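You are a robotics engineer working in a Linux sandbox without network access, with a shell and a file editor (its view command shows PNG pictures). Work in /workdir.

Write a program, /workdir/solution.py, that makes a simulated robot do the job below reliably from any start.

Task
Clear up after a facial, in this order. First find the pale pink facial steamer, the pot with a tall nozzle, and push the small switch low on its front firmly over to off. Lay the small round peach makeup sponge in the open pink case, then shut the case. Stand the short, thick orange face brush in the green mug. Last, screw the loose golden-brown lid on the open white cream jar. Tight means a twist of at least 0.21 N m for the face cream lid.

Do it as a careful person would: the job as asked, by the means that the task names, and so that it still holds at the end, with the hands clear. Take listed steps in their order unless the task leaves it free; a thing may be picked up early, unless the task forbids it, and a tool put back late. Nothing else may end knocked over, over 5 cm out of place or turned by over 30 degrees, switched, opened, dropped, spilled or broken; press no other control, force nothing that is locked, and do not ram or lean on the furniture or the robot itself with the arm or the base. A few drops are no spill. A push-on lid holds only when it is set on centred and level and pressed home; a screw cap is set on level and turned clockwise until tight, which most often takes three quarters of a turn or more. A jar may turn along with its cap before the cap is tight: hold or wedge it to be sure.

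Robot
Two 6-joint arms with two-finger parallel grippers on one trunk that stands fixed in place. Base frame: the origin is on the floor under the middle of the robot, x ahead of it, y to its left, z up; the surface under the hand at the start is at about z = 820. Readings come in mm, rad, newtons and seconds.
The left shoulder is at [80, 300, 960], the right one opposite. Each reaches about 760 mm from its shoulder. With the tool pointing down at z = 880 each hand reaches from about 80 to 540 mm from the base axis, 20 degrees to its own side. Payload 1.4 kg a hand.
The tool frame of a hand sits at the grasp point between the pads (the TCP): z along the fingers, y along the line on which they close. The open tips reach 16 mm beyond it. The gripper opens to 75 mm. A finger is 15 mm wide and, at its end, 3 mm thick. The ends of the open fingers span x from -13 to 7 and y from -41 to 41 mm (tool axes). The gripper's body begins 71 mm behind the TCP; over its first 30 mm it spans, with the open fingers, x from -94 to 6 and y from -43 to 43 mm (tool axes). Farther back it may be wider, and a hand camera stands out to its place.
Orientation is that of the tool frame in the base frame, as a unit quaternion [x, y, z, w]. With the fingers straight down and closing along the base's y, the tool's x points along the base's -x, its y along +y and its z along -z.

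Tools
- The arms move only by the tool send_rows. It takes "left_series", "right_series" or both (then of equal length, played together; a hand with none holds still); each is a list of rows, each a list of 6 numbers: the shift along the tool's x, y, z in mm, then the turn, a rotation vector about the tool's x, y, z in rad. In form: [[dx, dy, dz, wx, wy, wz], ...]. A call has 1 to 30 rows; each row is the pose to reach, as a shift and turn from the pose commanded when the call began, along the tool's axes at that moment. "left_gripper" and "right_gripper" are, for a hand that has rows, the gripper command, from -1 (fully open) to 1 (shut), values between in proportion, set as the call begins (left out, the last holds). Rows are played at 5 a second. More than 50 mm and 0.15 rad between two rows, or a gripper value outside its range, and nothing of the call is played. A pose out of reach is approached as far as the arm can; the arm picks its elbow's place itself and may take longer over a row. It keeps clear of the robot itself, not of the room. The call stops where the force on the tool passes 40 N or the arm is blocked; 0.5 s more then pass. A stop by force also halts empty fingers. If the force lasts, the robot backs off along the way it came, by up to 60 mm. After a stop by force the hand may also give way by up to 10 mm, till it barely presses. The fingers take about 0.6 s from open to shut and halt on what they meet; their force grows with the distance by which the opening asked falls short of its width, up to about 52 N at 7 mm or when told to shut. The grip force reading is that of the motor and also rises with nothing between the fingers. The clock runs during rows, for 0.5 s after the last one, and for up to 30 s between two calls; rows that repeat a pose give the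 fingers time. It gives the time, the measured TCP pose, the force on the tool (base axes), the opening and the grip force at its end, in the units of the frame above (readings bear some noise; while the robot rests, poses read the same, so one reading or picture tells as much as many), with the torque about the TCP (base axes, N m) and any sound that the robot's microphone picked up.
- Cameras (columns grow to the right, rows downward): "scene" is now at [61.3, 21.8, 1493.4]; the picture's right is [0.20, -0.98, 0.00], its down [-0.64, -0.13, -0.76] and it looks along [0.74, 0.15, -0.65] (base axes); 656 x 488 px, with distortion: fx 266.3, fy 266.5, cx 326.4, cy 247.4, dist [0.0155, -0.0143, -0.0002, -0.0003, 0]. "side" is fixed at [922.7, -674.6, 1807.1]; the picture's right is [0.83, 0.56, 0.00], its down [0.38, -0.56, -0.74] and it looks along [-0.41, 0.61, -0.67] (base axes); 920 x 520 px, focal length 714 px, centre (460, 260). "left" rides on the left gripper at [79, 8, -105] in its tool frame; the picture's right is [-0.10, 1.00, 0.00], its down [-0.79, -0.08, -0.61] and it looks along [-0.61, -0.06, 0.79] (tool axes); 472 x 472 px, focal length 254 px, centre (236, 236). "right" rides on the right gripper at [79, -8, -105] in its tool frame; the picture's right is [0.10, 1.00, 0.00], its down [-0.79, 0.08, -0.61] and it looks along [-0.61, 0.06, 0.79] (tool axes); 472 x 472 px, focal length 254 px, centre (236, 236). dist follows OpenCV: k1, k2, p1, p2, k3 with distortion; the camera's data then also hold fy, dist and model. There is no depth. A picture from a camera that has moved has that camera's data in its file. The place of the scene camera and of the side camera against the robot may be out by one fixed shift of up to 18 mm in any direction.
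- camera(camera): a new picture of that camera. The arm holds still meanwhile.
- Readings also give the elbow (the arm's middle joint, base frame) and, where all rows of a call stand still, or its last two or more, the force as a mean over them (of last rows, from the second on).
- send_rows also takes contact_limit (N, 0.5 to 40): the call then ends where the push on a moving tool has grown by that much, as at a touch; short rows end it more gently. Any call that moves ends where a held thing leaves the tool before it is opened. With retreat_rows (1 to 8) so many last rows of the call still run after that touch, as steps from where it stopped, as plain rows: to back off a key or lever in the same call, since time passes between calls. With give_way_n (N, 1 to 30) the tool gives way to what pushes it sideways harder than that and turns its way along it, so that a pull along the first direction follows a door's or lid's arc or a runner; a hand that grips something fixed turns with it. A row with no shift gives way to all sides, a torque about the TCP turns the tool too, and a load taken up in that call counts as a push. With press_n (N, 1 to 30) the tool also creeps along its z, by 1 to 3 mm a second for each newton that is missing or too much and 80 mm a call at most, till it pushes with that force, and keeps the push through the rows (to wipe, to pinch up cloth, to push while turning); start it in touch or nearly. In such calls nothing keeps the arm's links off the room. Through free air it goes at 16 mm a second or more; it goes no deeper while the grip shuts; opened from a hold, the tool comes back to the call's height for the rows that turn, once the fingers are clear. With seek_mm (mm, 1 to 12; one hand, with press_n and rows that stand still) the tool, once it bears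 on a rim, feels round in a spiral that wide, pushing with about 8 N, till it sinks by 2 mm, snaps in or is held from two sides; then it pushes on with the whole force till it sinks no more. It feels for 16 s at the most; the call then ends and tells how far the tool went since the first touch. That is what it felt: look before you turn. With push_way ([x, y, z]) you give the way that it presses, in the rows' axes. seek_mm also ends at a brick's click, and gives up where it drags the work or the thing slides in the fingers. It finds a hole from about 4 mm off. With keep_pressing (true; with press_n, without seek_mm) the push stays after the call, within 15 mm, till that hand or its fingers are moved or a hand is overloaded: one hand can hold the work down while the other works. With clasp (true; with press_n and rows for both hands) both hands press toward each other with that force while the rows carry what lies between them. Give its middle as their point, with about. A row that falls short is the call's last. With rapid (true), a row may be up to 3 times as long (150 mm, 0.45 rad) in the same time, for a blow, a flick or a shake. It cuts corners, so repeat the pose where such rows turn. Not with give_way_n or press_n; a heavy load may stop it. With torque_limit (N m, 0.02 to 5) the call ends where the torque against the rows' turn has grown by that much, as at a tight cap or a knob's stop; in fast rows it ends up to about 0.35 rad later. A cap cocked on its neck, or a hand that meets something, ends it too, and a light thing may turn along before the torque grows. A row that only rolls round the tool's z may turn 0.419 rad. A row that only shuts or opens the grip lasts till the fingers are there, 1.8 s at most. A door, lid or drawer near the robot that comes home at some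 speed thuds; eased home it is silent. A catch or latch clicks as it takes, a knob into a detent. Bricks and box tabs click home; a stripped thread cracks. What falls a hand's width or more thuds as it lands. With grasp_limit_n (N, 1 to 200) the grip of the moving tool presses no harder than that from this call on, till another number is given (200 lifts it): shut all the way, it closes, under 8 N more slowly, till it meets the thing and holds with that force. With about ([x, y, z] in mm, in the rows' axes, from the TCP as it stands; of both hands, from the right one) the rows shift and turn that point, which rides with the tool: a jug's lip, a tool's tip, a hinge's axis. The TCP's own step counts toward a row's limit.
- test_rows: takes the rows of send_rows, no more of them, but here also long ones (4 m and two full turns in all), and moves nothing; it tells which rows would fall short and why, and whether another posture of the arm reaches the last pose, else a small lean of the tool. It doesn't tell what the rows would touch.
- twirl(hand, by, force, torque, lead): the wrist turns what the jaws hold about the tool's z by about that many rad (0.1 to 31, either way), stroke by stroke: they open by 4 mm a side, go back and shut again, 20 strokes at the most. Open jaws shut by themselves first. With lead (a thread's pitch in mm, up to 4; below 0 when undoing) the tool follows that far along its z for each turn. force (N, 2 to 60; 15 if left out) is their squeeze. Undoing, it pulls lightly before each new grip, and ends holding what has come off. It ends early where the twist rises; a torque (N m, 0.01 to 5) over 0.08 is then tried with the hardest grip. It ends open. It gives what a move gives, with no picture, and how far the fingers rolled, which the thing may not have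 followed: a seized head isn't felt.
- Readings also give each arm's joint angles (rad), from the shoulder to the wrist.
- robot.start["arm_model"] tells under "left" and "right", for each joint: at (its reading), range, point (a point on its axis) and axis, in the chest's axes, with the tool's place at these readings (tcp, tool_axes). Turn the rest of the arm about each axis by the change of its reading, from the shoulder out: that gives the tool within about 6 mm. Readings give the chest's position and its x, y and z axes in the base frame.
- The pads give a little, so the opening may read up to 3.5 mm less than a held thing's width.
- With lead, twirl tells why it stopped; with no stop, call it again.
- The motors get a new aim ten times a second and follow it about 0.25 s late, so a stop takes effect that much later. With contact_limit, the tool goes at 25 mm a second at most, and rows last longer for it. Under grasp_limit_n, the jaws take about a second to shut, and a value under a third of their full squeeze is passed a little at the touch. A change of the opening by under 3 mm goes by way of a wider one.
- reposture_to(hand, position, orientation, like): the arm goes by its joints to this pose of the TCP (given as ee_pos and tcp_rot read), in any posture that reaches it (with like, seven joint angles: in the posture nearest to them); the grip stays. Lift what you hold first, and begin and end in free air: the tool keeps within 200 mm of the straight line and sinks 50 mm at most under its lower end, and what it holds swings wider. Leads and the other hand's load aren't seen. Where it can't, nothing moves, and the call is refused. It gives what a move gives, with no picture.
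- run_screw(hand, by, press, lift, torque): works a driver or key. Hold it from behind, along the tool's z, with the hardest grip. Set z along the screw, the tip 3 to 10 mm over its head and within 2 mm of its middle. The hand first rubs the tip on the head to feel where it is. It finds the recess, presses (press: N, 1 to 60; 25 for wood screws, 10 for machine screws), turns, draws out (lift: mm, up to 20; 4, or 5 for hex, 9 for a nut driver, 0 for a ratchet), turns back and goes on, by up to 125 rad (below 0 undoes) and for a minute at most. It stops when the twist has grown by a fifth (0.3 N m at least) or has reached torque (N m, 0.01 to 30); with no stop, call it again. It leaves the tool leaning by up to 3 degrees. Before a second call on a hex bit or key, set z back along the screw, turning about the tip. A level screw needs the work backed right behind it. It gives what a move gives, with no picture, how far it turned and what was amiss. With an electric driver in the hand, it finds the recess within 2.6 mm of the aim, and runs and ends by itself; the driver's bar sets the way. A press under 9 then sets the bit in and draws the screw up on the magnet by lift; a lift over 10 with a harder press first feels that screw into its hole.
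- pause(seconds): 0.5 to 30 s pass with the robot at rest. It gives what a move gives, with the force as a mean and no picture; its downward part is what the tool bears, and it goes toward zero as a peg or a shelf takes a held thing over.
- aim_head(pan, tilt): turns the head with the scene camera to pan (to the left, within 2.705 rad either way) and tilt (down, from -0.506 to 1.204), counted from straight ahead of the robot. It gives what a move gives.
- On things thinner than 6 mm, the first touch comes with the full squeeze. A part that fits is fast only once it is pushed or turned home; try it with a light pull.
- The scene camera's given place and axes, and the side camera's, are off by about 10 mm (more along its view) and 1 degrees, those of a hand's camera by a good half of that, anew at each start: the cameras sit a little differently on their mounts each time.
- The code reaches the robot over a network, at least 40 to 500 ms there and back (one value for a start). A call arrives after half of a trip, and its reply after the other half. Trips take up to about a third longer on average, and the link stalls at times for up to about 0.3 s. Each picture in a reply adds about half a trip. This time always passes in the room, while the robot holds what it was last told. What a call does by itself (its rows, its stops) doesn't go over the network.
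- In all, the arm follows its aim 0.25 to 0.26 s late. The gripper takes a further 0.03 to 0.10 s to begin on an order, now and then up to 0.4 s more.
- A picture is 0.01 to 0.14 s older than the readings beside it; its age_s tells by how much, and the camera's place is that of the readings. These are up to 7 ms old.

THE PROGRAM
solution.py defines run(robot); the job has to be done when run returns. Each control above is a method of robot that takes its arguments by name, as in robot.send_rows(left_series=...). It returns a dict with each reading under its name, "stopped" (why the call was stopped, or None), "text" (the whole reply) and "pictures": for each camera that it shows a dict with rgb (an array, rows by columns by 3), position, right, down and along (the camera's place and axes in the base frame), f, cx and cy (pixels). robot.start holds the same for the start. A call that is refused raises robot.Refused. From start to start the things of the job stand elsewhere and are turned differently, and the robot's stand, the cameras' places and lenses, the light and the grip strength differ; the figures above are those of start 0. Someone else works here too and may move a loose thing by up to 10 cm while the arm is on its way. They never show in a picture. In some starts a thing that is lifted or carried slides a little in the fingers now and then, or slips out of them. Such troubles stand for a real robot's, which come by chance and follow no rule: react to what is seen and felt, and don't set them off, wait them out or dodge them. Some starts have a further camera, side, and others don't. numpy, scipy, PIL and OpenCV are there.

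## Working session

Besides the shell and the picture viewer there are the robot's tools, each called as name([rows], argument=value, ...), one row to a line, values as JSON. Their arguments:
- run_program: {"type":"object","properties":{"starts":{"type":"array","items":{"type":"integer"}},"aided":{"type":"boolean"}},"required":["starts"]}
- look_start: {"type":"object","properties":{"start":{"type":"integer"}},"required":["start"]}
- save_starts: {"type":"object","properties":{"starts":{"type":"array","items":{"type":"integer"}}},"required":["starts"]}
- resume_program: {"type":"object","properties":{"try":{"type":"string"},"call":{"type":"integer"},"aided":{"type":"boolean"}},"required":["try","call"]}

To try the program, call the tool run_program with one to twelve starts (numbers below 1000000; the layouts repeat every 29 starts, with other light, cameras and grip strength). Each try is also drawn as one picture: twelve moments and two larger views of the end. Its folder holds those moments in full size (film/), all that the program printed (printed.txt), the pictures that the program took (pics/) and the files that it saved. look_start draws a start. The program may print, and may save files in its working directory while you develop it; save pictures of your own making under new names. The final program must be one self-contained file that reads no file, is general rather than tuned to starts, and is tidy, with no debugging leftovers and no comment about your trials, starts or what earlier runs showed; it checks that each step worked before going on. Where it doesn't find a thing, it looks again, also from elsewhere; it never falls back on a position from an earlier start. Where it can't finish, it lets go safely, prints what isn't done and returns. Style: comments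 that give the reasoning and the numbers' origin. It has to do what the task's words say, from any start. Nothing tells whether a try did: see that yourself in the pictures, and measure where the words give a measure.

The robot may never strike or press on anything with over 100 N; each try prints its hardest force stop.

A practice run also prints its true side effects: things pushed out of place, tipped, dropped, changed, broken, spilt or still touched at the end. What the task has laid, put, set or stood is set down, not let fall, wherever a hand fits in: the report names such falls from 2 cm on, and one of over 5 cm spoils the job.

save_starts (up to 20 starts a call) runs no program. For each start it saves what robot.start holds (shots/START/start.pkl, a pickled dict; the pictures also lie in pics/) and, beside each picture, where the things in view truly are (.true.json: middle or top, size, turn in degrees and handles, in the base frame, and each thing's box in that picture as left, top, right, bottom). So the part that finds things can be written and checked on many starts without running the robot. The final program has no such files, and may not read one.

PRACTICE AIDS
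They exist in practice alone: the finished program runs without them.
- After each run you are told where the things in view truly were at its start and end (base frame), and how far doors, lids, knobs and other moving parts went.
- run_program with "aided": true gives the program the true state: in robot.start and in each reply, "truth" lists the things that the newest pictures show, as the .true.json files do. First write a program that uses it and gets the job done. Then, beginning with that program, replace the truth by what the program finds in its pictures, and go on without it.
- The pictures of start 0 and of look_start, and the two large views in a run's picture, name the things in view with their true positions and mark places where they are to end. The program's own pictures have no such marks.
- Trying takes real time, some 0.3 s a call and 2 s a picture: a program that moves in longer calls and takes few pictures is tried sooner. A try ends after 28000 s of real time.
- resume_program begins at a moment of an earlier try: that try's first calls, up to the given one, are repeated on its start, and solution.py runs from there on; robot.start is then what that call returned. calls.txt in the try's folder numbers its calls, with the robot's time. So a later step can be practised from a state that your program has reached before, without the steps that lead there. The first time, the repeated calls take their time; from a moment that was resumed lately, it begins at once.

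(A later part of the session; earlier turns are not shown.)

```bash
cd /workdir && cat src/j_steps.py src/k_lid.py src/l_job.py
```

```text
# ------------------------------------------------------------------------------------------------- the steamer

def plan_switch(bench, height):
    """The fingers lie one above the other, the lower tip on the counter and the upper one at a height."""
    azimuth, lean, roll, rise = grid(np.arange(-60, 61, 7.5) * DEG, np.arange(30, 62, 3) * DEG, [-90 * DEG, 90 * DEG],
                                     [0.5, 1.5, 4])
    pose = bench["switch"]
    R = about_z(pose[5]) @ tool_axes(azimuth, lean, roll)
    inward = heading(pose[5])
    out = 55 * unit(np.outer(rise, UP) - inward - R[:, :, 2])
    cost = 3 * (1 - R[:, :, 2] @ inward) + 0.1 * rise
    p = place([-7, 0, 0], pose) + height / 2 * UP - R @ TIP
    obstacles = bench.obstacles("switch") + solids("switch", pose)[1:]
    return min((plan_contact(arm, p, R, out, cost, 8, obstacles, 6, 24, TABLE - 24) for arm in bench.arms),
               key=lambda plan: plan.cost)


def switch_off(bench):
    """Push the rocker's lower half, which stands out while it is on, till it clicks over.

    It has to be met 7 to 10 mm above the counter, or the steamer slides away first.  The stretched arm cannot hold
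    a height that well, so the lower finger glides on the counter and the gap between the fingers sets the height.
    """
    bench.need("switch")
    height = (8.3, 7.3, 9.3)[bench.tries % 3]
    plan = approach(bench, "switch", lambda: plan_switch(bench, height), 12, stops=(1.0, 0.55))
    arm, inward, arm.heard = plan.arm, heading(bench["switch"][5]), ""
    face = aimed(bench, plan, "switch")

    def depth():
        return (arm.pose()[0] - face) @ inward

    arm.jaws(height / abs(plan.R[2, 1]) - 6)  # each fingertip is 3 mm thick
    arm.settle(face - 10 * inward + 6 * UP, plan.R, 3.0)
    arm.play([(face - 10 * inward, plan.R)] * 4, push=np.outer([1, 2, 2.5, 2.5], -UP))
    force = 2.0  # against the friction of the counter and the joints; it grows whenever the tip lags
    while "click" not in arm.heard and depth() < 7 and force < 20:  # the rocker's edge travels 3 mm
        was = depth()
        arm.play([(face + (was + step) * inward, plan.R) for step in (1, 2, 3)], push=force * inward - 2.5 * UP)
        force += 1.5 * (depth() < was + 2)
    arm.play([(face + (-12 * inward + 8 * UP) * share, plan.R) for share in (0, 0.5, 1)])
    arm.line(face + plan.out, plan.R)
    if "click" not in arm.heard:
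        raise Trouble("the switch did not click over")
    bench.belief.put("switch", np.append(bench["switch"][:6], -9 * DEG), [5, 5, .4, .004, .004, .05, .05])


# ----------------------------------------------------------------------------------------- the sponge and case

def plan_sponge_drop(bench, arm, grip):
    R, tilt = uprights(grip, orientations(np.arange(-30, 61, 6), np.arange(-30, 31, 10))[0], 35 * DEG)
    k, fall = grid(np.arange(len(R)), [1.0, 9, 17, 28])
    R, tilt = R[k], tilt[k]
    height = 3 + fall + np.hypot(SPONGE_R * np.sin(tilt), SPONGE_H / 2 * np.cos(tilt))
    p = bench["case"][:3] + np.outer(height, UP) - R @ grip.point(SPONGE_H / 2)
    cost = (tilt / (25 * DEG)) ** 2 + (fall / 14) ** 2
    return plan_contact(arm, p, R, np.outer(48 - fall, UP), cost, 58, bench.obstacles("sponge"), 2, 8)


def pat(bench, spot):
    """Press lightly on a spot over the case with the shut fingertips."""
    R, lean, _ = orientations(np.arange(-20, 56, 5))
    plan = min((plan_contact(arm, spot - 6 * UP - R @ TIP, R, np.tile(45 * UP, (len(R), 1)), lean ** 2, 0,
                             bench.obstacles(), 1, 8) for arm in bench.arms), key=lambda plan: plan.cost)
    if plan.cost == np.inf:
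        raise Trouble("there is no way to get a finger at the sponge")
    bench.travel(plan.arm, plan.p + plan.out, plan.R, 0)
    plan.arm.settle(plan.p + 12 * UP, plan.R, 2.0)
    plan.arm.play([(plan.p, plan.R)] * 4, push=np.outer([1, 2, 3, 4], -UP))
    plan.arm.line(plan.p + plan.out, plan.R, 10)


def sponge_inside(bench):
    """Whether the sponge is seen to lie in the case, below its rim.  If it is caught on the rim, it is patted in."""
    for _ in range(4):
        bench.look(bench.inspect(middle("case", bench["case"]), 90), "case")
        view, case = bench.view, bench["case"]
        walls = np.zeros_like(view.blind)
        paint(walls, hulls(view, "case", case)[0])
        paint(walls, view.project(place(case_ring(CASE_H, 4), case)), 0)
        sighting = find(view, "sponge", np.append(case[:3] + 3 * UP, np.zeros(4)), 40, view.blind | walls,
                        freedom=np.array([30, 30, 15, 0.2, 0.2, 0.01, 0.01]))
        if not sighting:
            return False
        top = max(shape("sponge", sighting.pose)[0], key=lambda point: point[2])
        if top[2] < TABLE + CASE_H + 2:
            return True
        inner = np.array([CASE_L - 16, CASE_W - 16, 60])
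        pat(bench, place(np.clip((top - case[:3]) @ attitude(case), -inner, inner), case))
    raise Trouble("the sponge stays on the case's rim")


def stow_sponge(bench):
    bench.need("case")
    if "sponge" in bench.known or not sponge_inside(bench):
        bench.need("sponge")
        leans = np.arange(0, 56, 5)
        if plan_pick(bench, "sponge", leans, plan_sponge_drop).cost > 3:
            # No grip suits both places, so it is first brought to where both hands reach it from any side.
            between_arms = np.array([FRONT + 30, 0.0])
            arm = pick(bench, "sponge", leans, lambda *args: plan_set_down(*args, between_arms))
            set_down(bench, arm, between_arms)
            bench.need("sponge")
        arm = pick(bench, "sponge", leans, plan_sponge_drop)
        plan = approach(bench, "case", lambda: plan_sponge_drop(bench, arm, arm.held), stops=(1.0, 0.9))
        arm.settle(aimed(bench, plan, "case") + 0.5 * plan.out, plan.R, 1.5)
        arm.settle(aimed(bench, plan, "case"), plan.R, 1.5)
        release(arm, 59, plan.out)
        if not sponge_inside(bench):
            raise Lost("sponge")
    bench.put_away.add("sponge")


def plan_shut(bench):
    """A fingertip's way from behind the open lid, along its arc, till it lies shut."""
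    pose = bench["case"]
    angles = np.append(np.arange(pose[6], 4 * DEG, -8 * DEG), 0)
    spots = np.array([place(swung([0, -20, 40.5], angle), pose) for angle in angles])
    normals = np.array([attitude(pose) @ rot([-angle, 0, 0])[:, 2] for angle in angles])
    R = orientations(np.arange(-20, 56, 7.5), (-30, -15, 0, 15, 30), 15)[0]
    others, best = bench.obstacles("case"), Plan()

    def touching(arm, R, step):
        """Where the tool is when it touches the lid at one of the angles, and how far its tip then stands off."""
        lid, off = solids("case", np.append(pose[:6], angles[step]))[1:], np.zeros(len(R))
        for _ in range(3):
            p = spots[step] + np.outer(off, normals[step]) - R @ TIP
            off -= np.minimum(clearance(arm, p, R, 0, lid), 0) * 1.3
        return spots[step] + np.outer(off, normals[step]) - R @ TIP, off

    for arm in bench.arms:
        ends = [spots[0] + 15 * normals[0] + 35 * UP, spots[0] + 15 * normals[0], spots[len(spots) // 2], spots[-1]]
        able = R[np.all([arm.reaches(end - R @ TIP, R) for end in ends], 0)]
        if not len(able):
            continue
        p, off = touching(arm, able, 0)
        last = touching(arm, able, -1)[0]
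        cost = off / 6 + (1 + able[:, 2, 2]) + 0.3 * (arm in bench.parked) + 0.5 * strain(arm, last, able)
        cost += cramped(clearance(arm, last, able, 0, others), 8, 25)
        plan = plan_contact(arm, p + 13 * normals[0], able, np.tile(35 * UP, (len(able), 1)), cost, 0,
                            bench.obstacles(), 5, 10)
        if plan.cost < best.cost:
            best, plan.sequel = plan, [touching(arm, plan.R[None], k)[0][0] - plan.p for k in range(len(angles))]
    return best


def shut_case(bench):
    bench.need("case")
    plan = approach(bench, "case", lambda: plan_shut(bench), 0, stops=(1.0, 1.0))
    arm, start, arm.heard = plan.arm, aimed(bench, plan, "case"), ""
    arm.settle(start, plan.R, 2.0)
    arm.play([(start + offset, plan.R) for offset in plan.sequel])
    shut = start + plan.sequel[-1]
    for force in (3, 6, 10, 15):  # its catch takes at about 4 N
        if "click" not in arm.heard:
            arm.play([(shut, plan.R)] * 3, push=-force * UP)
    arm.play([(shut + height * UP, plan.R) for height in (0, 10, 25, 45)])
    bench.belief.put("case", np.append(bench["case"][:6], 0), ON_COUNTER + [0, 0, 0, 0, 0, 0, 0.1])
    if "case" not in bench.look(bench.inspect(middle("case", bench["case"]), 100), "case"):
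        bench.known.remove("case")
    if "click" not in arm.heard or bench["case"][6] > 12 * DEG:
        raise Trouble("the case did not click shut")


# --------------------------------------------------------------------------------------------------- the brush

def plan_brush_drop(bench, arm, grip):
    R, tilt = uprights(grip, orientations(np.arange(-60, 76, 5))[0], 8 * DEG)
    p = bench["mug"][:3] + 5 * UP - R @ grip.point(0) - 55 * R @ grip.axis() * [1, 1, 0]
    return plan_contact(arm, p, R, np.tile(112 * UP, (len(R), 1)), (tilt / (6 * DEG)) ** 2, 36,
                        bench.obstacles("brush"), 3, 12)


def brush_inside(bench):
    """Whether the brush's colour shows in and just over the mug's mouth, and not beside it."""
    bench.look(bench.inspect(place([0, 0, MUG_H], bench["mug"]), 80), "mug")
    view, shares = bench.view, []
    for radius in (MUG_R + 4, MUG_R + 30):
        mouth = np.zeros_like(view.blind)
        ring = view.project(place(lathe([(MUG_H, radius), (HEIGHT["brush"] + 8, radius)]), bench["mug"]))
        paint(mouth, cv2.convexHull(ring.astype(np.float32))[:, 0])
        shares.append((view.colour("brush") * (mouth > view.blind)).sum())
    scale = view.focal[0] / norm(place([0, 0, MUG_H], bench["mug"]) - view.eye[0])
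    return shares[0] > max(200 * scale ** 2, 0.8 * shares[1])  # its head alone shows 350 square millimetres


def stand_brush(bench):
    bench.need("mug")
    if "brush" in bench.known or not brush_inside(bench):
        bench.need("brush")
        arm = pick(bench, "brush", np.arange(0, 51, 5), plan_brush_drop)
        plan = approach(bench, "mug", lambda: plan_brush_drop(bench, arm, arm.held), stops=(1.0, 0.97))
        arm.settle(aimed(bench, plan, "mug") + 0.2 * plan.out, plan.R, 3)
        arm.settle(aimed(bench, plan, "mug"), plan.R, 1.5)
        release(arm, 36, 55 * unit(UP - plan.R[:, 2]))
        if not brush_inside(bench):
            raise Lost("brush")
    bench.put_away.add("brush")
# ----------------------------------------------------------------------------------------------------- the lid
# No second hand fits at the jar, so the hand that turns the lid also holds the jar, by pressing it on the counter.
# The jar then bears 0.008 N m for each newton before it turns along.

SUNK = 38.0  # the lid's lower edge above the counter once its skirt is over the neck; on the rim it is at JAR_H
TIGHT = 0.21  # N m, from the task
ROLL_FRICTION = 0.05  # N m of the twist reading that the wrist itself takes
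FIRM = 38.0  # the hardest press that stays under the robot's stop at 40 N
NEAR = 390.0  # the shoulder can give that press up to this far from its axis


def lid_poses(grip, foot, R, turns):
    """Tool poses that hold the lid with its foot at a point, turned clockwise by some angles."""
    return [(foot - A @ grip.point(0), A) for A in about_z(-np.asarray(turns, float)) @ R]


def free_turn(bench, arm, p, R, foot):
    """For tool poses at the lid, how far they can turn clockwise about the jar's axis, up to 120 degrees."""
    free, going = np.zeros(len(R)), np.arange(len(R))
    for turn in np.arange(10, 121, 10) * DEG:
        A, spots = about_z(-turn) @ R[going], foot + (p[going] - foot) @ about_z(-turn).T
        able = arm.reaches(spots, A)
        if able.any():
            able[able] = clearance(arm, spots[able], A[able], OPEN, bench.obstacles("lid", "jar")) > 12
        going = going[able]
        free[going] = turn
        if not len(going):
            break
    return free


def plan_lid_seat(bench, arm, grip):
    R = uprights(grip, orientations(np.arange(-10, 51, 5))[0], 0)[0]
    seat = bench["jar"][:3] + JAR_H * UP
    R = R[arm.reaches(seat - R @ grip.point(0), R)]
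    if not len(R):
        return Plan()
    p = seat - R @ grip.point(0)
    free = free_turn(bench, arm, p, R, seat)
    # The way in starts so far up and out that the camera sees the whole jar past the lid's near edge.
    outward, camera = unit(-R[:, :, 0] * [1, 1, 0]), R @ (arm.mount[0] - grip.point(0))
    slope = (norm(camera[:, :2]) - LID_R) / np.maximum(camera[:, 2], 1)
    out = 55 * UP + np.maximum(LID_R + NECK_R + 10 - 55 * slope, 0)[:, None] * outward
    cost = cramped(free, 35 * DEG, 100 * DEG) + 2 * (1 + R[:, 2, 2])
    return plan_contact(arm, p, R, out, cost, 70, bench.obstacles("lid", "jar"), 5, 20)


def twist(arm, foot, R, start, end, force, was):
    """Change the press from what it was, then turn the lid.  Returns the twist that the lid bears at the end."""
    count = math.ceil(abs(end - start) / (4 * DEG))
    turns = np.append(np.full(4 * (force != was), start), np.linspace(start, end, count + 1)[1:])
    forces = np.append(np.linspace(was, force, 5)[1:] if force != was else [], np.full(count, force))
    arm.play(lid_poses(arm.held, foot, R, turns), push=np.outer(forces, -UP), at=arm.held.point(0))
    return arm.torque[2] - ROLL_FRICTION


def leave_lid(bench, arm):
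    """Let go of the lid, and see that it sits down on the jar, level."""
    foot = release(arm, OPEN, 45 * unit(0.5 * UP - arm.pose()[1][:, 2]))
    bench.belief.put("lid", [*foot[:2], TABLE + SUNK, 0, 0, 0, 0], [10, 10, 6, 0.1, 0.1, 0.01, 0.01])
    bench.known = bench.known - {"jar"} | {"lid"}
    if "lid" not in bench.look(arm, "lid"):
        raise Lost("lid")
    if not capped(bench):
        raise Trouble("the lid does not sit down on the jar")


def capped(bench):
    return "lid" in bench.known and abs(bench["lid"][2] - TABLE - SUNK) < 4 and norm(bench["lid"][3:5]) < 5 * DEG


def seat_lid(bench):
    """Set the lid on the jar and give it its first turn.  Returns where the jar stood.

    The lid has half a millimetre of play on the neck, less than the arm can aim.  So it is tipped, hooked over the
    neck with its low edge, and levelled while it draws the light jar along, which centres the jar under it.
    """
    arm = pick(bench, "lid", np.arange(0, 51, 5), plan_lid_seat)
    plan = approach(bench, "jar", lambda: plan_lid_seat(bench, arm, arm.held), stops=(1.0, 1.0))
    grip, home = arm.held, bench["jar"][:3]
    level = uprights(grip, plan.R[None], 0)[0][0]
    outward = unit(-level[:, 0] * [1, 1, 0])

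    def tipped(ahead, height, tilt):
        R = rot(tilt * DEG * np.cross(outward, UP)) @ level
        return home + ahead * outward + (JAR_H + height) * UP - R @ grip.point(0), R

    arm.line(*tipped(-5, 22, 10))
    arm.settle(*tipped(-5, 8, 10))
    arm.settle(*tipped(-5, 1, 10), 1.5, step=2)
    arm.play([tipped(*row) for row in np.linspace([-5, 1, 10], [3, -1, 10], 6)])
    arm.play([tipped(*row) for row in np.linspace([3, -1, 10], [7, -10, 0], 8)])
    foot = home + 7 * outward + SUNK * UP
    turn = free_turn(bench, arm, *map(np.array, zip(*lid_poses(grip, foot, level, [0]))), foot)[0]
    twist(arm, foot, level, 0, turn / 2, 10, 0)
    twist(arm, foot, level, turn / 2, turn, 14, 10)
    twist(arm, foot, level, turn, turn, 0, 14)
    leave_lid(bench, arm)
    return home


def plan_stroke(bench):
    """A grip on the lid from which the hand can turn far and press hard."""
    pose, hold = bench["lid"], HOLDS["lid"]
    axes, leans, _ = orientations(np.arange(0, 46, 5))
    plans = []
    for arm in bench.arms:
        spots = place([0, 0, hold.height], pose) - axes @ hold.pad
        able = arm.reaches(spots, axes)
        if able.any():
            p, R = spots[able], axes[able]
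            cost = cramped(free_turn(bench, arm, p, R, pose[:3]), 25 * DEG, 120 * DEG)
            cost += (leans[able] / (10 * DEG) - 1) ** 2 + norm(pose[:2] - arm.chain.foot[:2]) / 50
            plans.append(plan_contact(arm, p, R, 45 * unit(0.5 * UP - R[:, :, 2]), cost, OPEN, bench.obstacles("lid"),
                                      5, 20))
    return min(plans, key=lambda plan: plan.cost, default=Plan())


def plan_slide(bench, goals):
    """A grip on the lid by which the capped jar can be slid straight to one of some places."""
    pose, hold, obstacles = bench["lid"], HOLDS["lid"], bench.obstacles("lid")
    R = orientations(np.arange(0, 51, 5))[0]
    p, out, best = place([0, 0, hold.height], pose) - R @ hold.pad, 45 * unit(0.5 * UP - R[:, :, 2]), Plan()
    for goal in goals:
        way = np.append(goal[:2] - pose[:2], 0)
        track = pose[:3] + np.outer(np.linspace(0.2, 1, 9), way)
        room = min([solid.distance(track).min() - JAR_R for solid in obstacles] + [50])
        for arm in bench.arms:
            able = arm.reaches(p, R) & arm.reaches(p + way, R) & arm.reaches(p + way + out, R)
            if able.any():
                gap = np.min([clearance(arm, p[able] + t * way, R[able], OPEN, obstacles) for t in (0.3, 0.6, 1)], 0)
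                cost = norm(way) / 100 + cramped(room, 8, 50) + cramped(gap, 5, 20) + (1 + R[able, 2, 2])
                plan = plan_contact(arm, p[able], R[able], out[able], cost + strain(arm, p[able] + way, R[able]),
                                    OPEN, obstacles, 5, 20)
                if plan.cost < best.cost:
                    best, plan.sequel = plan, goal
    return best


def slide_jar(bench, goals):
    plan = take(bench, "lid", lambda: plan_slide(bench, goals))
    arm = plan.arm
    p, R = arm.pose()
    arm.settle(p + np.append(plan.sequel[:2] - arm.held.pose[:2], 0), R, 4.0, step=7)
    leave_lid(bench, arm)


def tighten(bench):
    """Turn the lid stroke by stroke.  Returns the twist at which the jar began to turn along with it."""
    force, twists = 20.0, []
    for _ in range(8):
        arm = take(bench, "lid", lambda: plan_stroke(bench), squeeze=200).arm
        (p, R), foot = arm.pose(), arm.held.pose[:3]
        turns, was = np.arange(0, free_turn(bench, arm, p[None], R[None], foot)[0] + DEG, 15 * DEG), 0.0
        for start, end in zip(turns, turns[1:]):
            torque, was = twist(arm, foot, R, start, end, force, was), force
            twists = twists + [torque] if force == FIRM and torque > 0.12 else []
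            if torque > 0.09:  # the free thread takes 0.03 N m; from its seat on the twist rises 0.013 a degree
                force = FIRM
            if len(twists) == 3:
                break
        twist(arm, foot, R, end, end, 0, was)
        leave_lid(bench, arm)
        if len(twists) == 3:
            return np.mean(twists[1:])
    raise Trouble("the lid turns without coming tight")


def screw_lid(bench):
    if not capped(bench):
        bench.need("lid", "jar")
        bench.jar_home = seat_lid(bench)
    arm = min(bench.arms, key=lambda arm: norm(bench["lid"][:2] - arm.chain.foot[:2]))
    ring = arm.chain.foot + (NEAR - 10) * heading(np.arange(-40, 41, 5) * DEG)
    goals = sorted(ring[ring[:, 0] > FRONT], key=lambda goal: norm(goal[:2] - bench["lid"][:2]))[:5]
    if norm(bench["lid"][:2] - arm.chain.foot[:2]) > NEAR + 25 and plan_slide(bench, goals).cost < np.inf:
        slide_jar(bench, goals)
    reached = tighten(bench)
    if norm(bench["lid"][:2] - bench.jar_home[:2]) > 20:
        slide_jar(bench, [bench.jar_home])
    if reached < TIGHT:
        raise Trouble(f"the jar turns along at {reached:.2f} N m")
# ----------------------------------------------------------------------------------------------------- the job

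STEPS = (("switch the steamer off", switch_off), ("lay the sponge in the case", stow_sponge),
         ("shut the case", shut_case), ("stand the brush in the mug", stand_brush),
         ("screw the lid tight on the jar", screw_lid))


def prepare(bench):
    """Find all the things, and have the left hand's camera place them: the head's is up to 25 mm out."""
    if not bench.tries:
        for arm in bench.arms:  # a hand may start right beside a thing, so it first goes up
            arm.view(bench.robot.start)
            arm.line(arm.pose()[0] + [-30, 0, 120], tool_axes(0.0, 10 * DEG), 30)
    bench.search(*THINGS)
    for name in ("mug", "brush", "jar", "lid", "case", "sponge"):
        if name in bench.known and norm(bench[name][:2] - bench.arms[0].chain.foot[:2]) < 660:
            bench.survey(bench.arms[0], name)


def back_off(bench, trouble):
    """After a mishap: set down what is held, draw the hand away, and forget the place that proved wrong."""
    if isinstance(trouble, Lost):
        bench.known.discard(trouble.name)
    for arm in set(bench.arms) - bench.parked:
        if arm.held:
            set_down(bench, arm, arm.pose()[0])
        else:
            arm.jaws(OPEN if arm.width > 5 else 0)
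            arm.shift(40 * unit(0.5 * UP - arm.pose()[1][:, 2]))
        arm.rebase()


def attempt(bench, step):
    """Try a step up to five times.  Returns what went wrong the last time, or None if it is done."""
    for bench.tries in range(5):
        try:
            return step(bench)
        except (Trouble, bench.robot.Refused) as trouble:
            last = trouble
        try:
            back_off(bench, last)
        except (Trouble, bench.robot.Refused):
            pass
    return last


def run(robot):
    bench = Bench(robot)
    attempt(bench, prepare)
    for index, (_, step) in enumerate(STEPS):
        trouble = attempt(bench, step)
        if trouble:
            print(f"Not done: {'; '.join(words for words, _ in STEPS[index:])}.  Stopped because {trouble}.")
            return
    print("All done.")
```

```bash
cd /workdir && cat src/c_view.py src/d_find.py src/e_belief.py
```

```text
# ---------------------------------------------------------------------------------------------------- pictures

# Colours relative to the counter's, on the plane of log(R/G) and log(G/B), where shade makes no difference:
# hue and its tolerance in degrees, least and greatest saturation, least brightness.
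COLOURS = {
    "sponge": (20, 22, 0.11, 0.55, 0.35), "brush": (26, 19, 0.36, 9, 0.2), "lid": (68, 26, 0.24, 9, 0.1),
    "mug": (163, 32, 0.13, 9, 0.15), "case": (-20, 24, 0.11, 1.2, 0.2), "pot": (-5, 50, 0.05, 0.7, 0.3),
    "switch": (14, 24, 0.19, 0.8, 0.2), "jar": (0, 999, -1, 0.13, 0.5),
}


def ramp(value, width):
    """A soft step from 0 to 1."""
    return np.clip(0.5 + value / width, 0, 1)


def blur(image, sigma):
    return cv2.GaussianBlur(image, (0, 0), sigma)


def sample(image, pixels):
    pixels = np.asarray(pixels, np.float32)
    flat = pixels.reshape(len(pixels), -1, 2)
    values = cv2.remap(image, flat[..., 0], flat[..., 1], cv2.INTER_LINEAR, borderMode=cv2.BORDER_REPLICATE)
    return values.reshape(pixels.shape[:-1] + image.shape[2:])


def paint(image, polygon, value=1):
    cv2.fillPoly(image, [np.round(np.clip(polygon, -9e3, 9e3) * 8).astype(np.int32)], value, shift=3)


def grown(mask, pixels):
    return cv2.dilate(mask, cv2.getStructuringElement(cv2.MORPH_ELLIPSE, (2 * pixels + 1,) * 2))


def summit(before, at, after):
    """Where between three samples a peak really lies."""
    return np.clip(0.5 * (before - after) / np.minimum(before - 2 * at + after, -1e-9), -0.5, 0.5)


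def camera_pose(picture):
    axes = np.array([picture["right"], picture["down"], picture["along"]]).T
    return np.array(picture["position"], float), Rotation.from_matrix(axes).as_matrix()


class View:
    """A picture with its lens.  `eye` is the camera's place and axes, `blind` marks the robot's own gripper."""

    def __init__(self, picture):
        self.rgb = picture["rgb"].astype(np.float32)
        self.size = np.array(self.rgb.shape[1::-1])
        self.focal = np.array([picture["f"], picture.get("fy", picture["f"])])
        self.centre = np.array([picture["cx"], picture["cy"]]) - 0.5  # counted from the first pixel's middle
        self.distortion = np.array(picture.get("dist", np.zeros(5)), float)
        self.eye = camera_pose(picture)
        self.blind = np.zeros(self.rgb.shape[:2], np.uint8)

    def project(self, points, eye=None):
        position, axes = eye or self.eye
        local = (np.asarray(points, float) - position) @ axes
        flat = local[..., :2] / np.maximum(local[..., 2:], 5.0)
        r2 = np.minimum((flat * flat).sum(-1, keepdims=True), 2.5)  # the lens formula holds only inside the picture
        return flat * (1 + r2 * (self.distortion[0] + r2 * self.distortion[1])) * self.focal + self.centre

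    def cast(self, pixel, height):
        """The point at a given height that a pixel shows."""
        flat = (np.reshape(pixel, (1, 1, 2)) - self.centre) / self.focal
        ray = self.eye[1] @ np.append(cv2.undistortPoints(flat, np.eye(3), self.distortion), 1)
        return self.eye[0] + ray * (height - self.eye[0][2]) / min(ray[2], -1e-3)

    def shows(self, pixels, hidden):
        within = (pixels > 3).all(-1) & (pixels < self.size - 4).all(-1)
        column, row = np.moveaxis(np.clip(np.round(pixels), 0, self.size - 1).astype(int), -1, 0)
        return within & (hidden[row, column] == 0)

    def balance(self, tints):
        """Take out the camera's colour cast, by what is seen of the grey counter within the arms' reach.

        The cast stays the same from picture to picture, so the median of the camera's `tints` so far is used.
        """
        x, y = grid(np.arange(350, 700, 7), np.arange(-250, 520, 7))
        spots = self.project(np.column_stack([x, y, np.full(len(x), TABLE)]))
        spots = spots[self.shows(spots, self.blind)]
        seen = 4 + (sample(self.rgb, spots) if len(spots) > 100 else self.rgb[self.blind == 0])
        seen = seen[seen[:, 1] >= np.percentile(seen[:, 1], 30)]
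        fair = seen[seen.max(1) < max(255, np.percentile(seen.max(1), 3))]  # a burnt-out pixel has lost its tint
        tints.append(np.median(fair / fair[:, 1:2], axis=0) if len(fair) > 20 else np.ones(3))
        level = (self.rgb + 4) / (np.median(tints, axis=0) * np.median(seen[:, 1])).astype(np.float32)
        level = blur(np.where(self.rgb > 252, level.max(-1, keepdims=True), level), 0.8)
        red, green, blue = np.moveaxis(level, -1, 0)
        a, b = np.log(red / green), np.log(green / blue)
        self.hue, self.saturation, self.light = np.arctan2(b, a) / DEG, np.hypot(a, b), level.max(-1)
        # Shadows have edges of brightness only, so colour differences are given more weight.
        self.contrast = np.dstack([level.mean(-1), 2.5 * (red - green), 2.5 * (green - blue)])

    def colour(self, name):
        """How well each pixel has a thing's colour, from 0 to 1."""
        hue, spread, low, high, dark = COLOURS[name]
        off = abs((self.hue - hue + 180) % 360 - 180)
        return (ramp(spread - off, 10) * ramp(self.saturation - low, 0.05) * ramp(high - self.saturation, 0.06)
                * ramp(self.light - dark, 0.1)).astype(np.float32)
# ------------------------------------------------------------------------------------------- matching outlines

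LAYERED = ("jar", "switch")  # their first parts show against the later ones; other things show as one patch
# How far a fit may stray from its first guess.  Height and tilt are left some freedom because the camera's own
# pose is not yet exact.
FREEDOM = np.array([30, 30, 8, 0.03, 0.03, 0.3, 0.08])
FAR_EDGE = 790.0  # no hand gets at a loose thing farther ahead than this
NUDGE = np.array([0.1, 0.1, 0.1, 0.002, 0.002, 0.002, 0.002])


def hulls(view, name, pose):
    return [cv2.convexHull(view.project(part).astype(np.float32))[:, 0] for part in shape(name, pose)]


def silhouette(view, name, pose, corner, size):
    patch = np.zeros(size[::-1], np.float32)
    for index, hull in list(enumerate(hulls(view, name, pose)))[::-1]:
        paint(patch, hull - corner, float(name != "switch" or index > 0))  # the white rocker is a hole in its box
    return patch


class Sighting:
    """Points on a thing's expected outline, each with the nearest fitting edge in the picture."""

    def __init__(self, view, name, pose, hidden, colour, reach):
        self.view, self.name, self.pose, self.overlap = view, name, pose, 0.0
        self.trace(hidden)
        self.weight = np.zeros(len(self.pixels))
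        if len(self.pixels):
            self.snap(colour, reach)

    def trace(self, hidden):
        parts = [self.view.project(part).astype(np.float32) for part in shape(self.name, self.pose)]
        rings = [cv2.convexHull(part, returnPoints=False).ravel() for part in parts]
        first, rows = 0, []
        for index, (part, ring) in enumerate(zip(parts, rings)):
            side = part[np.roll(ring, -1)] - part[ring]
            run = np.append(0, np.cumsum(norm(side)))
            at = np.arange(0.5, run[-1], max(1.5, run[-1] / 90))
            k = np.searchsorted(run, at) - 1
            share = (at - run[k]) / (run[k + 1] - run[k])
            pixels = part[ring[k]] + share[:, None] * side[k]
            keep = self.view.shows(pixels, hidden)
            for other in range(index if self.name in LAYERED else len(parts)):
                if other != index:
                    hull = parts[other][rings[other]]
                    keep &= np.array([cv2.pointPolygonTest(hull, p.tolist(), True) < -0.7 for p in pixels], bool)
            sign = np.full(len(k), -1 if self.name == "switch" and index == 0 else 1)
            outward = unit(side[k][:, ::-1] * [1, -1]) * sign[:, None]
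            rows.append(np.column_stack([first + ring[k], first + np.roll(ring, -1)[k], share, pixels, outward])[keep])
            first += len(part)
        rows = np.vstack(rows)
        self.ends, self.share = rows[:, :2].astype(int), rows[:, 2:3]
        self.pixels, self.normals = rows[:, 3:5], rows[:, 5:]

    def snap(self, colour, reach):
        """Move each point along its normal to the sharpest edge that has the thing's colour on its inner side."""
        steps = np.arange(-reach - 3, reach + 3.1, 0.5)
        lines = self.pixels[:, None] + steps[:, None] * self.normals[:, None]
        aside = self.normals[:, None, ::-1] * [1, -1]
        profile = sum(sample(self.view.contrast, lines + k * aside) for k in (-1, 0, 1)) / 3
        slope = norm(profile[:, 6:-4] - profile[:, 4:-6])
        peak = (slope[:, 1:-1] >= slope[:, :-2]) & (slope[:, 1:-1] > slope[:, 2:])
        along = sample(colour, lines)
        inner, outer = (along[:, :-12] + along[:, 3:-9]) / 2, along[:, 12:]
        fits = inner if self.name == "jar" else np.clip(inner - outer, 0, 1)  # the jar is as grey as the counter
        score = peak * slope[:, 1:-1] * fits * np.exp(-0.5 * (steps[6:-6] / reach) ** 2)
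        rows, best = np.arange(len(score)), score.argmax(1)
        shift = steps[best + 6] + 0.5 * summit(*(slope[rows, best + k] for k in range(3)))
        self.pixels = self.pixels + shift[:, None] * self.normals
        self.weight = np.clip(score[rows, best] / 0.02 - 0.3, 0, 1)  # the counter's mottling stays under 0.01

    def points(self, pose):
        corners = np.vstack(shape(self.name, pose))
        return corners[self.ends[:, 0]] * (1 - self.share) + corners[self.ends[:, 1]] * self.share

    def misses(self, pose, eye=None):
        return ((self.view.project(self.points(pose), eye) - self.pixels) * self.normals).sum(-1)

    def slopes(self, pose, eye=None):
        base = self.misses(pose, eye)
        return np.column_stack([(self.misses(pose + d, eye) - base) / d.sum() for d in np.diag(NUDGE)])

    def trust(self, misses, scale=0.7):
        return self.weight / (1 + (misses / scale) ** 2) ** 2

    def settle(self, guess, freedom, scale):
        J = self.slopes(self.pose) * freedom
        for _ in range(3):
            misses = self.misses(self.pose)
            w = self.trust(misses, scale)
            step = np.linalg.solve(J.T @ (J * w[:, None]) + np.eye(7),
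                                   -J.T @ (w * misses) - (self.pose - guess) / freedom)
            self.pose = self.pose + step * freedom

    @property
    def support(self):
        """The share of the visible outline that lies on edges."""
        return (self.weight * (abs(self.misses(self.pose)) < 1.0)).mean() if len(self.weight) >= 12 else 0.0


def fit(view, name, guess, hidden, colour, freedom=FREEDOM):
    pose = guess
    for reach in (2, 2, 1.5) if name == "jar" else (7, 4, 2.5, 2):
        sighting = Sighting(view, name, pose, hidden, colour, reach)
        if sighting.weight.sum() < 8:
            return None
        sighting.settle(guess, freedom, reach / 2)
        pose = sighting.pose
    sighting.overlap = sighting.support if name == "jar" else slide(view, name, pose, hidden, colour, 0)[0]
    return sighting


def middle(name, pose):
    return place([0, 0, HEIGHT[name] / 2], pose)


def slide(view, name, pose, hidden, colour, reach):
    """Slide a thing's silhouette over the picture to where it best covers its colour: the overlap and the pose."""
    ring = np.vstack(hulls(view, name, pose))
    corner = np.floor(ring.min(0)).astype(int) - 5
    size = np.ceil(ring.max(0)).astype(int) + 6 - corner
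    if size.max() > 700:
        return 0.0, pose
    patch = silhouette(view, name, pose, corner, size)
    around = grown(patch, 4)
    window = tuple(map(int, size + 2 * reach))
    shift = np.float32([[1, 0, reach - corner[0]], [0, 1, reach - corner[1]]])
    seen = cv2.warpAffine((hidden == 0).astype(np.float32), shift, window)
    found = cv2.warpAffine(colour, shift, window) * seen
    both, expected, present = (cv2.matchTemplate(a, b, cv2.TM_CCORR) for a, b in
                               ((found, patch), (seen, patch), (found, around)))
    overlap = 2 * both / (np.maximum(expected, 0.3 * patch.sum()) + present + 5)
    row, column = np.unravel_index(overlap.argmax(), overlap.shape)
    centre = middle(name, pose)
    moved = pose.copy()
    moved[:3] += view.cast(view.project(centre) + [column - reach, row - reach], centre[2]) - centre
    return float(overlap.max()), moved


def patches(view, name, near, radius, colour):
    """Poses at which patches of a thing's colour and of about its size lie."""
    _, _, stats, centres = cv2.connectedComponentsWithStats((colour > 0.5).astype(np.uint8))
    found = []
    for area, pixel in zip(stats[1:, cv2.CC_STAT_AREA], centres[1:]):
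        if area < 25:
            continue
        pose, centre = near.copy(), np.vstack(shape(name, near)).mean(0)
        pose[:3] += view.cast(pixel, centre[2]) - centre
        if norm(pose[:2] - near[:2]) < radius:
            ratio = area / (1 + max(map(cv2.contourArea, hulls(view, name, pose))))
            if 0.15 < ratio < 8:
                found.append((abs(math.log(ratio)), pose))
    return [pose for _, pose in sorted(found, key=lambda item: item[0])[:12]]


def rims(view, near, radius, hidden, colour):
    """Poses at which the jar's outlines lie on edges: it has no colour to be found by."""
    gx, gy = (cv2.Sobel(view.contrast[..., 0], cv2.CV_32F, *d) / 8 * (hidden == 0) for d in ((1, 0), (0, 1)))
    slope, found = np.dstack([gx, gy]), []
    tile = 50.0  # within this much the outline keeps its form
    count = math.ceil(radius / tile - 0.5)
    for offset in np.column_stack(grid(*[np.arange(-count, count + 1) * tile] * 2)):
        pose = near + np.append(offset, np.zeros(5))
        shown = view.shows(view.project(middle("jar", pose)), view.blind * 0)
        if norm(offset) > radius + tile / 2 or not shown or not plausible(view, "jar", pose):
            continue
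        outline = Sighting(view, "jar", pose, view.blind * 0, colour, 1)
        if len(outline.ends) < 20:
            continue
        step = np.clip(norm(pose[:3] - view.eye[0]) / view.focal[0], 1.0, 2.5)
        shifts = np.column_stack(grid(*[np.arange(-tile / 2, tile / 2, step)] * 2, [0.0]))
        pixels, normals = view.project(outline.points(pose)[::2] + shifts[:, None]), outline.normals[::2]
        g = sample(slope, pixels)
        across, along = abs((g * normals).sum(-1)), abs((g * normals[:, ::-1] * [1, -1]).sum(-1))
        score = np.clip((across - 1.5 * along) / 0.02, -0.3, 1).mean(1)
        score *= sample(colour, pixels - 3 * normals).mean(1) ** 2
        for _ in range(3):  # its nested rings also match one another
            best = shifts[score.argmax()]
            found.append((score.max(), pose + np.append(best, np.zeros(4))))
            score[norm(shifts - best) < 3] = 0
    return [pose for _, pose in sorted(found, key=lambda item: -item[0])[:5]]


def attitudes(name, pose):
    """The ways in which a thing can have come to rest at a place."""
    turns = np.arange(0, 360, 15) * DEG
    if name == "case":
        return [np.array([*pose[:5], turn, pose[6]]) for turn in turns]
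    if name == "brush":
        centre = middle(name, pose)
        return [standing(*centre[:2])] + [
            np.array([*(centre - heading(turn) * HEIGHT[name] / 2)[:2], TABLE + 15.5, 0, 92 * DEG, turn, 0])
            for turn in turns]
    return [pose]


def plausible(view, name, pose):
    """Whether a thing can be at a pose: a loose one lies within reach, the switch sits on the pale pink pot."""
    if name != "switch":
        return pose[0] < FAR_EDGE
    pot = np.zeros_like(view.blind)
    paint(pot, cv2.convexHull(view.project(place(POT, pose)).astype(np.float32))[:, 0])
    pot = pot > view.blind
    return view.colour("pot")[pot].sum() > 0.2 * pot.sum()


def merit(sighting):
    """From 0 to 2.  A lying brush can look like a standing one, which is the likelier."""
    return sighting.overlap + sighting.support - 0.1 * (abs(sighting.pose[4]) > 1) if sighting else 0.0


def find(view, name, near, radius, hidden, turned=False, freedom=FREEDOM, support=0.4):
    """The best sighting of a thing within a radius of a pose, or None.  With `turned` any attitude is tried."""
    colour = view.colour(name) * (hidden == 0)
    if name == "jar":
        guesses = rims(view, near, radius, hidden, colour)
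    else:
        seeds = [near] + patches(view, name, near, radius, colour)
        seeds = [pose for seed in seeds for pose in (attitudes(name, seed) if turned else [seed])]
        slid = sorted((slide(view, name, pose, hidden, colour, 25) for pose in seeds), key=lambda item: -item[0])
        slid = [(overlap, pose) for overlap, pose in slid if overlap > 0.4 and plausible(view, name, pose)]
        guesses = [pose for overlap, pose in slid[:4 if turned else 2] + [item for item in slid if item[1][4] < 1][:1]
                   if overlap > slid[0][0] - 0.1]
    sightings = [fit(view, name, guess, hidden, colour, freedom) for guess in guesses]
    sightings = [s for s in sightings if s and s.overlap > 0.55 and s.support > support
                 and norm((middle(name, s.pose) - middle(name, near))[:2]) < radius]
    return max(sightings, key=merit, default=None)


# The outline of one finger as its camera sees it, in the tool frame with the jaws shut; fitted to pictures.
FINGER = np.array([[5, 31, -66], [7, 6.6, -12.5], [7, 1.5, 16], [7, 0, 16], [-4, 0, 15], [-41, 0, -30], [-80, 0, -66]])
PALM = np.array([[12, -90, -59], [12, 90, -59], [50, 90, -110], [50, -90, -110]])


def finger(width, side):
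    return (FINGER + [0, width / 2, 0]) * [1, side, 1]


def fingertip(view, mount, width, side):
    """Where a fingertip is in the picture, to within 30 px of where the mount puts it; None if it is unclear."""
    outline = view.project(finger(width, side), mount)
    corner = np.round(outline[2]).astype(int) - [14, 8]
    fine = np.ones((128, 116), np.float32)
    paint(fine, (outline - corner + 0.5) * 4 - 0.5, 0)
    template = blur(cv2.resize(fine, (29, 32), interpolation=cv2.INTER_AREA), 0.9)
    x, y = corner - 30
    light = view.rgb[y:y + 92, x:x + 89].max(-1)
    match = cv2.matchTemplate(np.minimum(light, np.median(light[:60])), template, cv2.TM_CCOEFF_NORMED)
    row, column = np.add(np.unravel_index(match[1:-1, 1:-1].argmax(), (59, 59)), 1)
    shift = [column + summit(*match[row, column - 1:column + 2]), row + summit(*match[row - 1:row + 2, column])]
    return outline[2] + shift - 30 if match[row, column] > 0.93 else None
# ------------------------------------------------------------------------------------------------------ belief

ON_COUNTER = np.array([40, 40, 0.4, 0.004, 0.004, 0.5, 0.03])  # the spread of a pose that was just found
SHOVED = np.array([60, 60, 0, 0, 0, 0.6, 0])  # what another person's hand can do to it


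class Belief:
    """A Kalman filter over named blocks of numbers: the things' poses and the errors of arms and cameras."""

    def __init__(self):
        self.slots, self.mean, self.covariance = {}, np.zeros(0), np.zeros((0, 0))

    def __contains__(self, name):
        return name in self.slots

    def __getitem__(self, name):
        return self.mean[self.slots[name]]

    def spread(self, name):
        return np.sqrt(np.diag(self.covariance)[self.slots[name]])

    def put(self, name, value, spread):
        if name not in self:
            self.slots[name] = len(self.mean) + np.arange(len(value))
            self.mean, self.covariance = np.pad(self.mean, (0, len(value))), np.pad(self.covariance, (0, len(value)))
        self.fade(name, 0, spread)
        self.mean[self.slots[name]] = value

    def fade(self, name, keep, spread):
        """Shrink a block toward zero by the factor `keep`, and add fresh uncertainty."""
        slot, factor = self.slots[name], np.ones(len(self.mean))
        factor[slot] = keep
        self.mean, self.covariance = self.mean * factor, self.covariance * np.outer(factor, factor)
        self.covariance[slot, slot] += np.square(spread) + 1e-12

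    def solve(self, slopes, misses, loose=()):
        """Weigh misses of unit variance against the belief: the new mean and covariance, and the surprise."""
        root = np.linalg.cholesky(self.covariance + 1e-12 * np.eye(len(self.mean)))
        for name in loose:
            root = np.hstack([root, np.eye(len(root))[:, self.slots[name]] * SHOVED])
        A = slopes @ root
        inverse = np.linalg.inv(np.eye(A.shape[1]) + A.T @ A)
        z = -inverse @ A.T @ misses
        return self.mean + root @ z, root @ inverse @ root.T, z @ z + norm(misses + A @ z) ** 2

    def measure(self, name, misses_of):
        """Learn from misses (in units of their noise) that depend on one block alone."""
        value, misses = self[name], misses_of(self[name])
        slopes = np.zeros((len(misses), len(self.mean)))
        slopes[:, self.slots[name]] = np.column_stack([misses_of(value + d) - misses
                                                       for d in 1e-4 * np.eye(len(value))]) / 1e-4
        self.mean, self.covariance, _ = self.solve(slopes, misses)

    def linearise(self, at, camera, eye_of, sightings):
        errors = at[self.slots[camera]]
        eye, others = eye_of(errors), [eye_of(errors + d) for d in 1e-4 * np.eye(len(errors))]
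        rows = []
        for s in sightings:
            pose = at[self.slots[s.name]]
            points, misses, slopes = s.points(pose), s.misses(pose, eye), np.zeros((len(s.pixels), len(at)))
            pixels = np.array([s.view.project(points, other) for other in others]) - s.view.project(points, eye)
            slopes[:, self.slots[camera]] = (pixels * s.normals).sum(-1).T / 1e-4
            slopes[:, self.slots[s.name]] = s.slopes(pose, eye)
            # Neighbouring edge points err together: an outline counts as ten points, each good to 0.3 px and
            # 0.3 mm, and as a whole it may look 0.3 px too fat or thin.
            noise = math.hypot(0.3, 0.3 * s.view.focal[0] / norm(points.mean(0) - eye[0]))
            weight = s.trust(s.misses(s.pose))
            weight = np.sqrt(weight * min(1, 10 / weight.sum())) / noise
            row = np.column_stack([slopes, misses + slopes @ (self.mean - at)]) * weight[:, None]
            share = 1 - 1 / math.sqrt(1 + (0.3 * norm(weight)) ** 2)
            rows.append(row - share * np.outer(unit(weight), unit(weight) @ row))
        rows = np.vstack(rows)
        return rows[:, :-1], rows[:, -1]

    def absorb(self, camera, eye_of, sightings, sure):
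        """Learn from one picture's sightings, and return those that were believed.

        One that does not agree with the rest means that its thing was moved, if it is among the `sure` ones.
        """
        if not sightings:
            return []
        at, moved = self.mean.copy(), []
        for s in sightings:
            at[self.slots[s.name]] = s.pose
        system = self.linearise(at, camera, eye_of, sightings)
        while len(moved) < len(sightings):
            surprise, name = min((self.solve(*system, moved + [s.name])[2], s.name)
                                 for s in sightings if s.name not in moved)
            if self.solve(*system, moved)[2] - surprise < 20:  # chance gives about 3
                break
            if name not in sure:
                return self.absorb(camera, eye_of, [s for s in sightings if s.name != name], sure)
            moved.append(name)
        system = self.linearise(self.solve(*system, moved)[0], camera, eye_of, sightings)
        self.mean, self.covariance, _ = self.solve(*system, moved)
        return sightings
```

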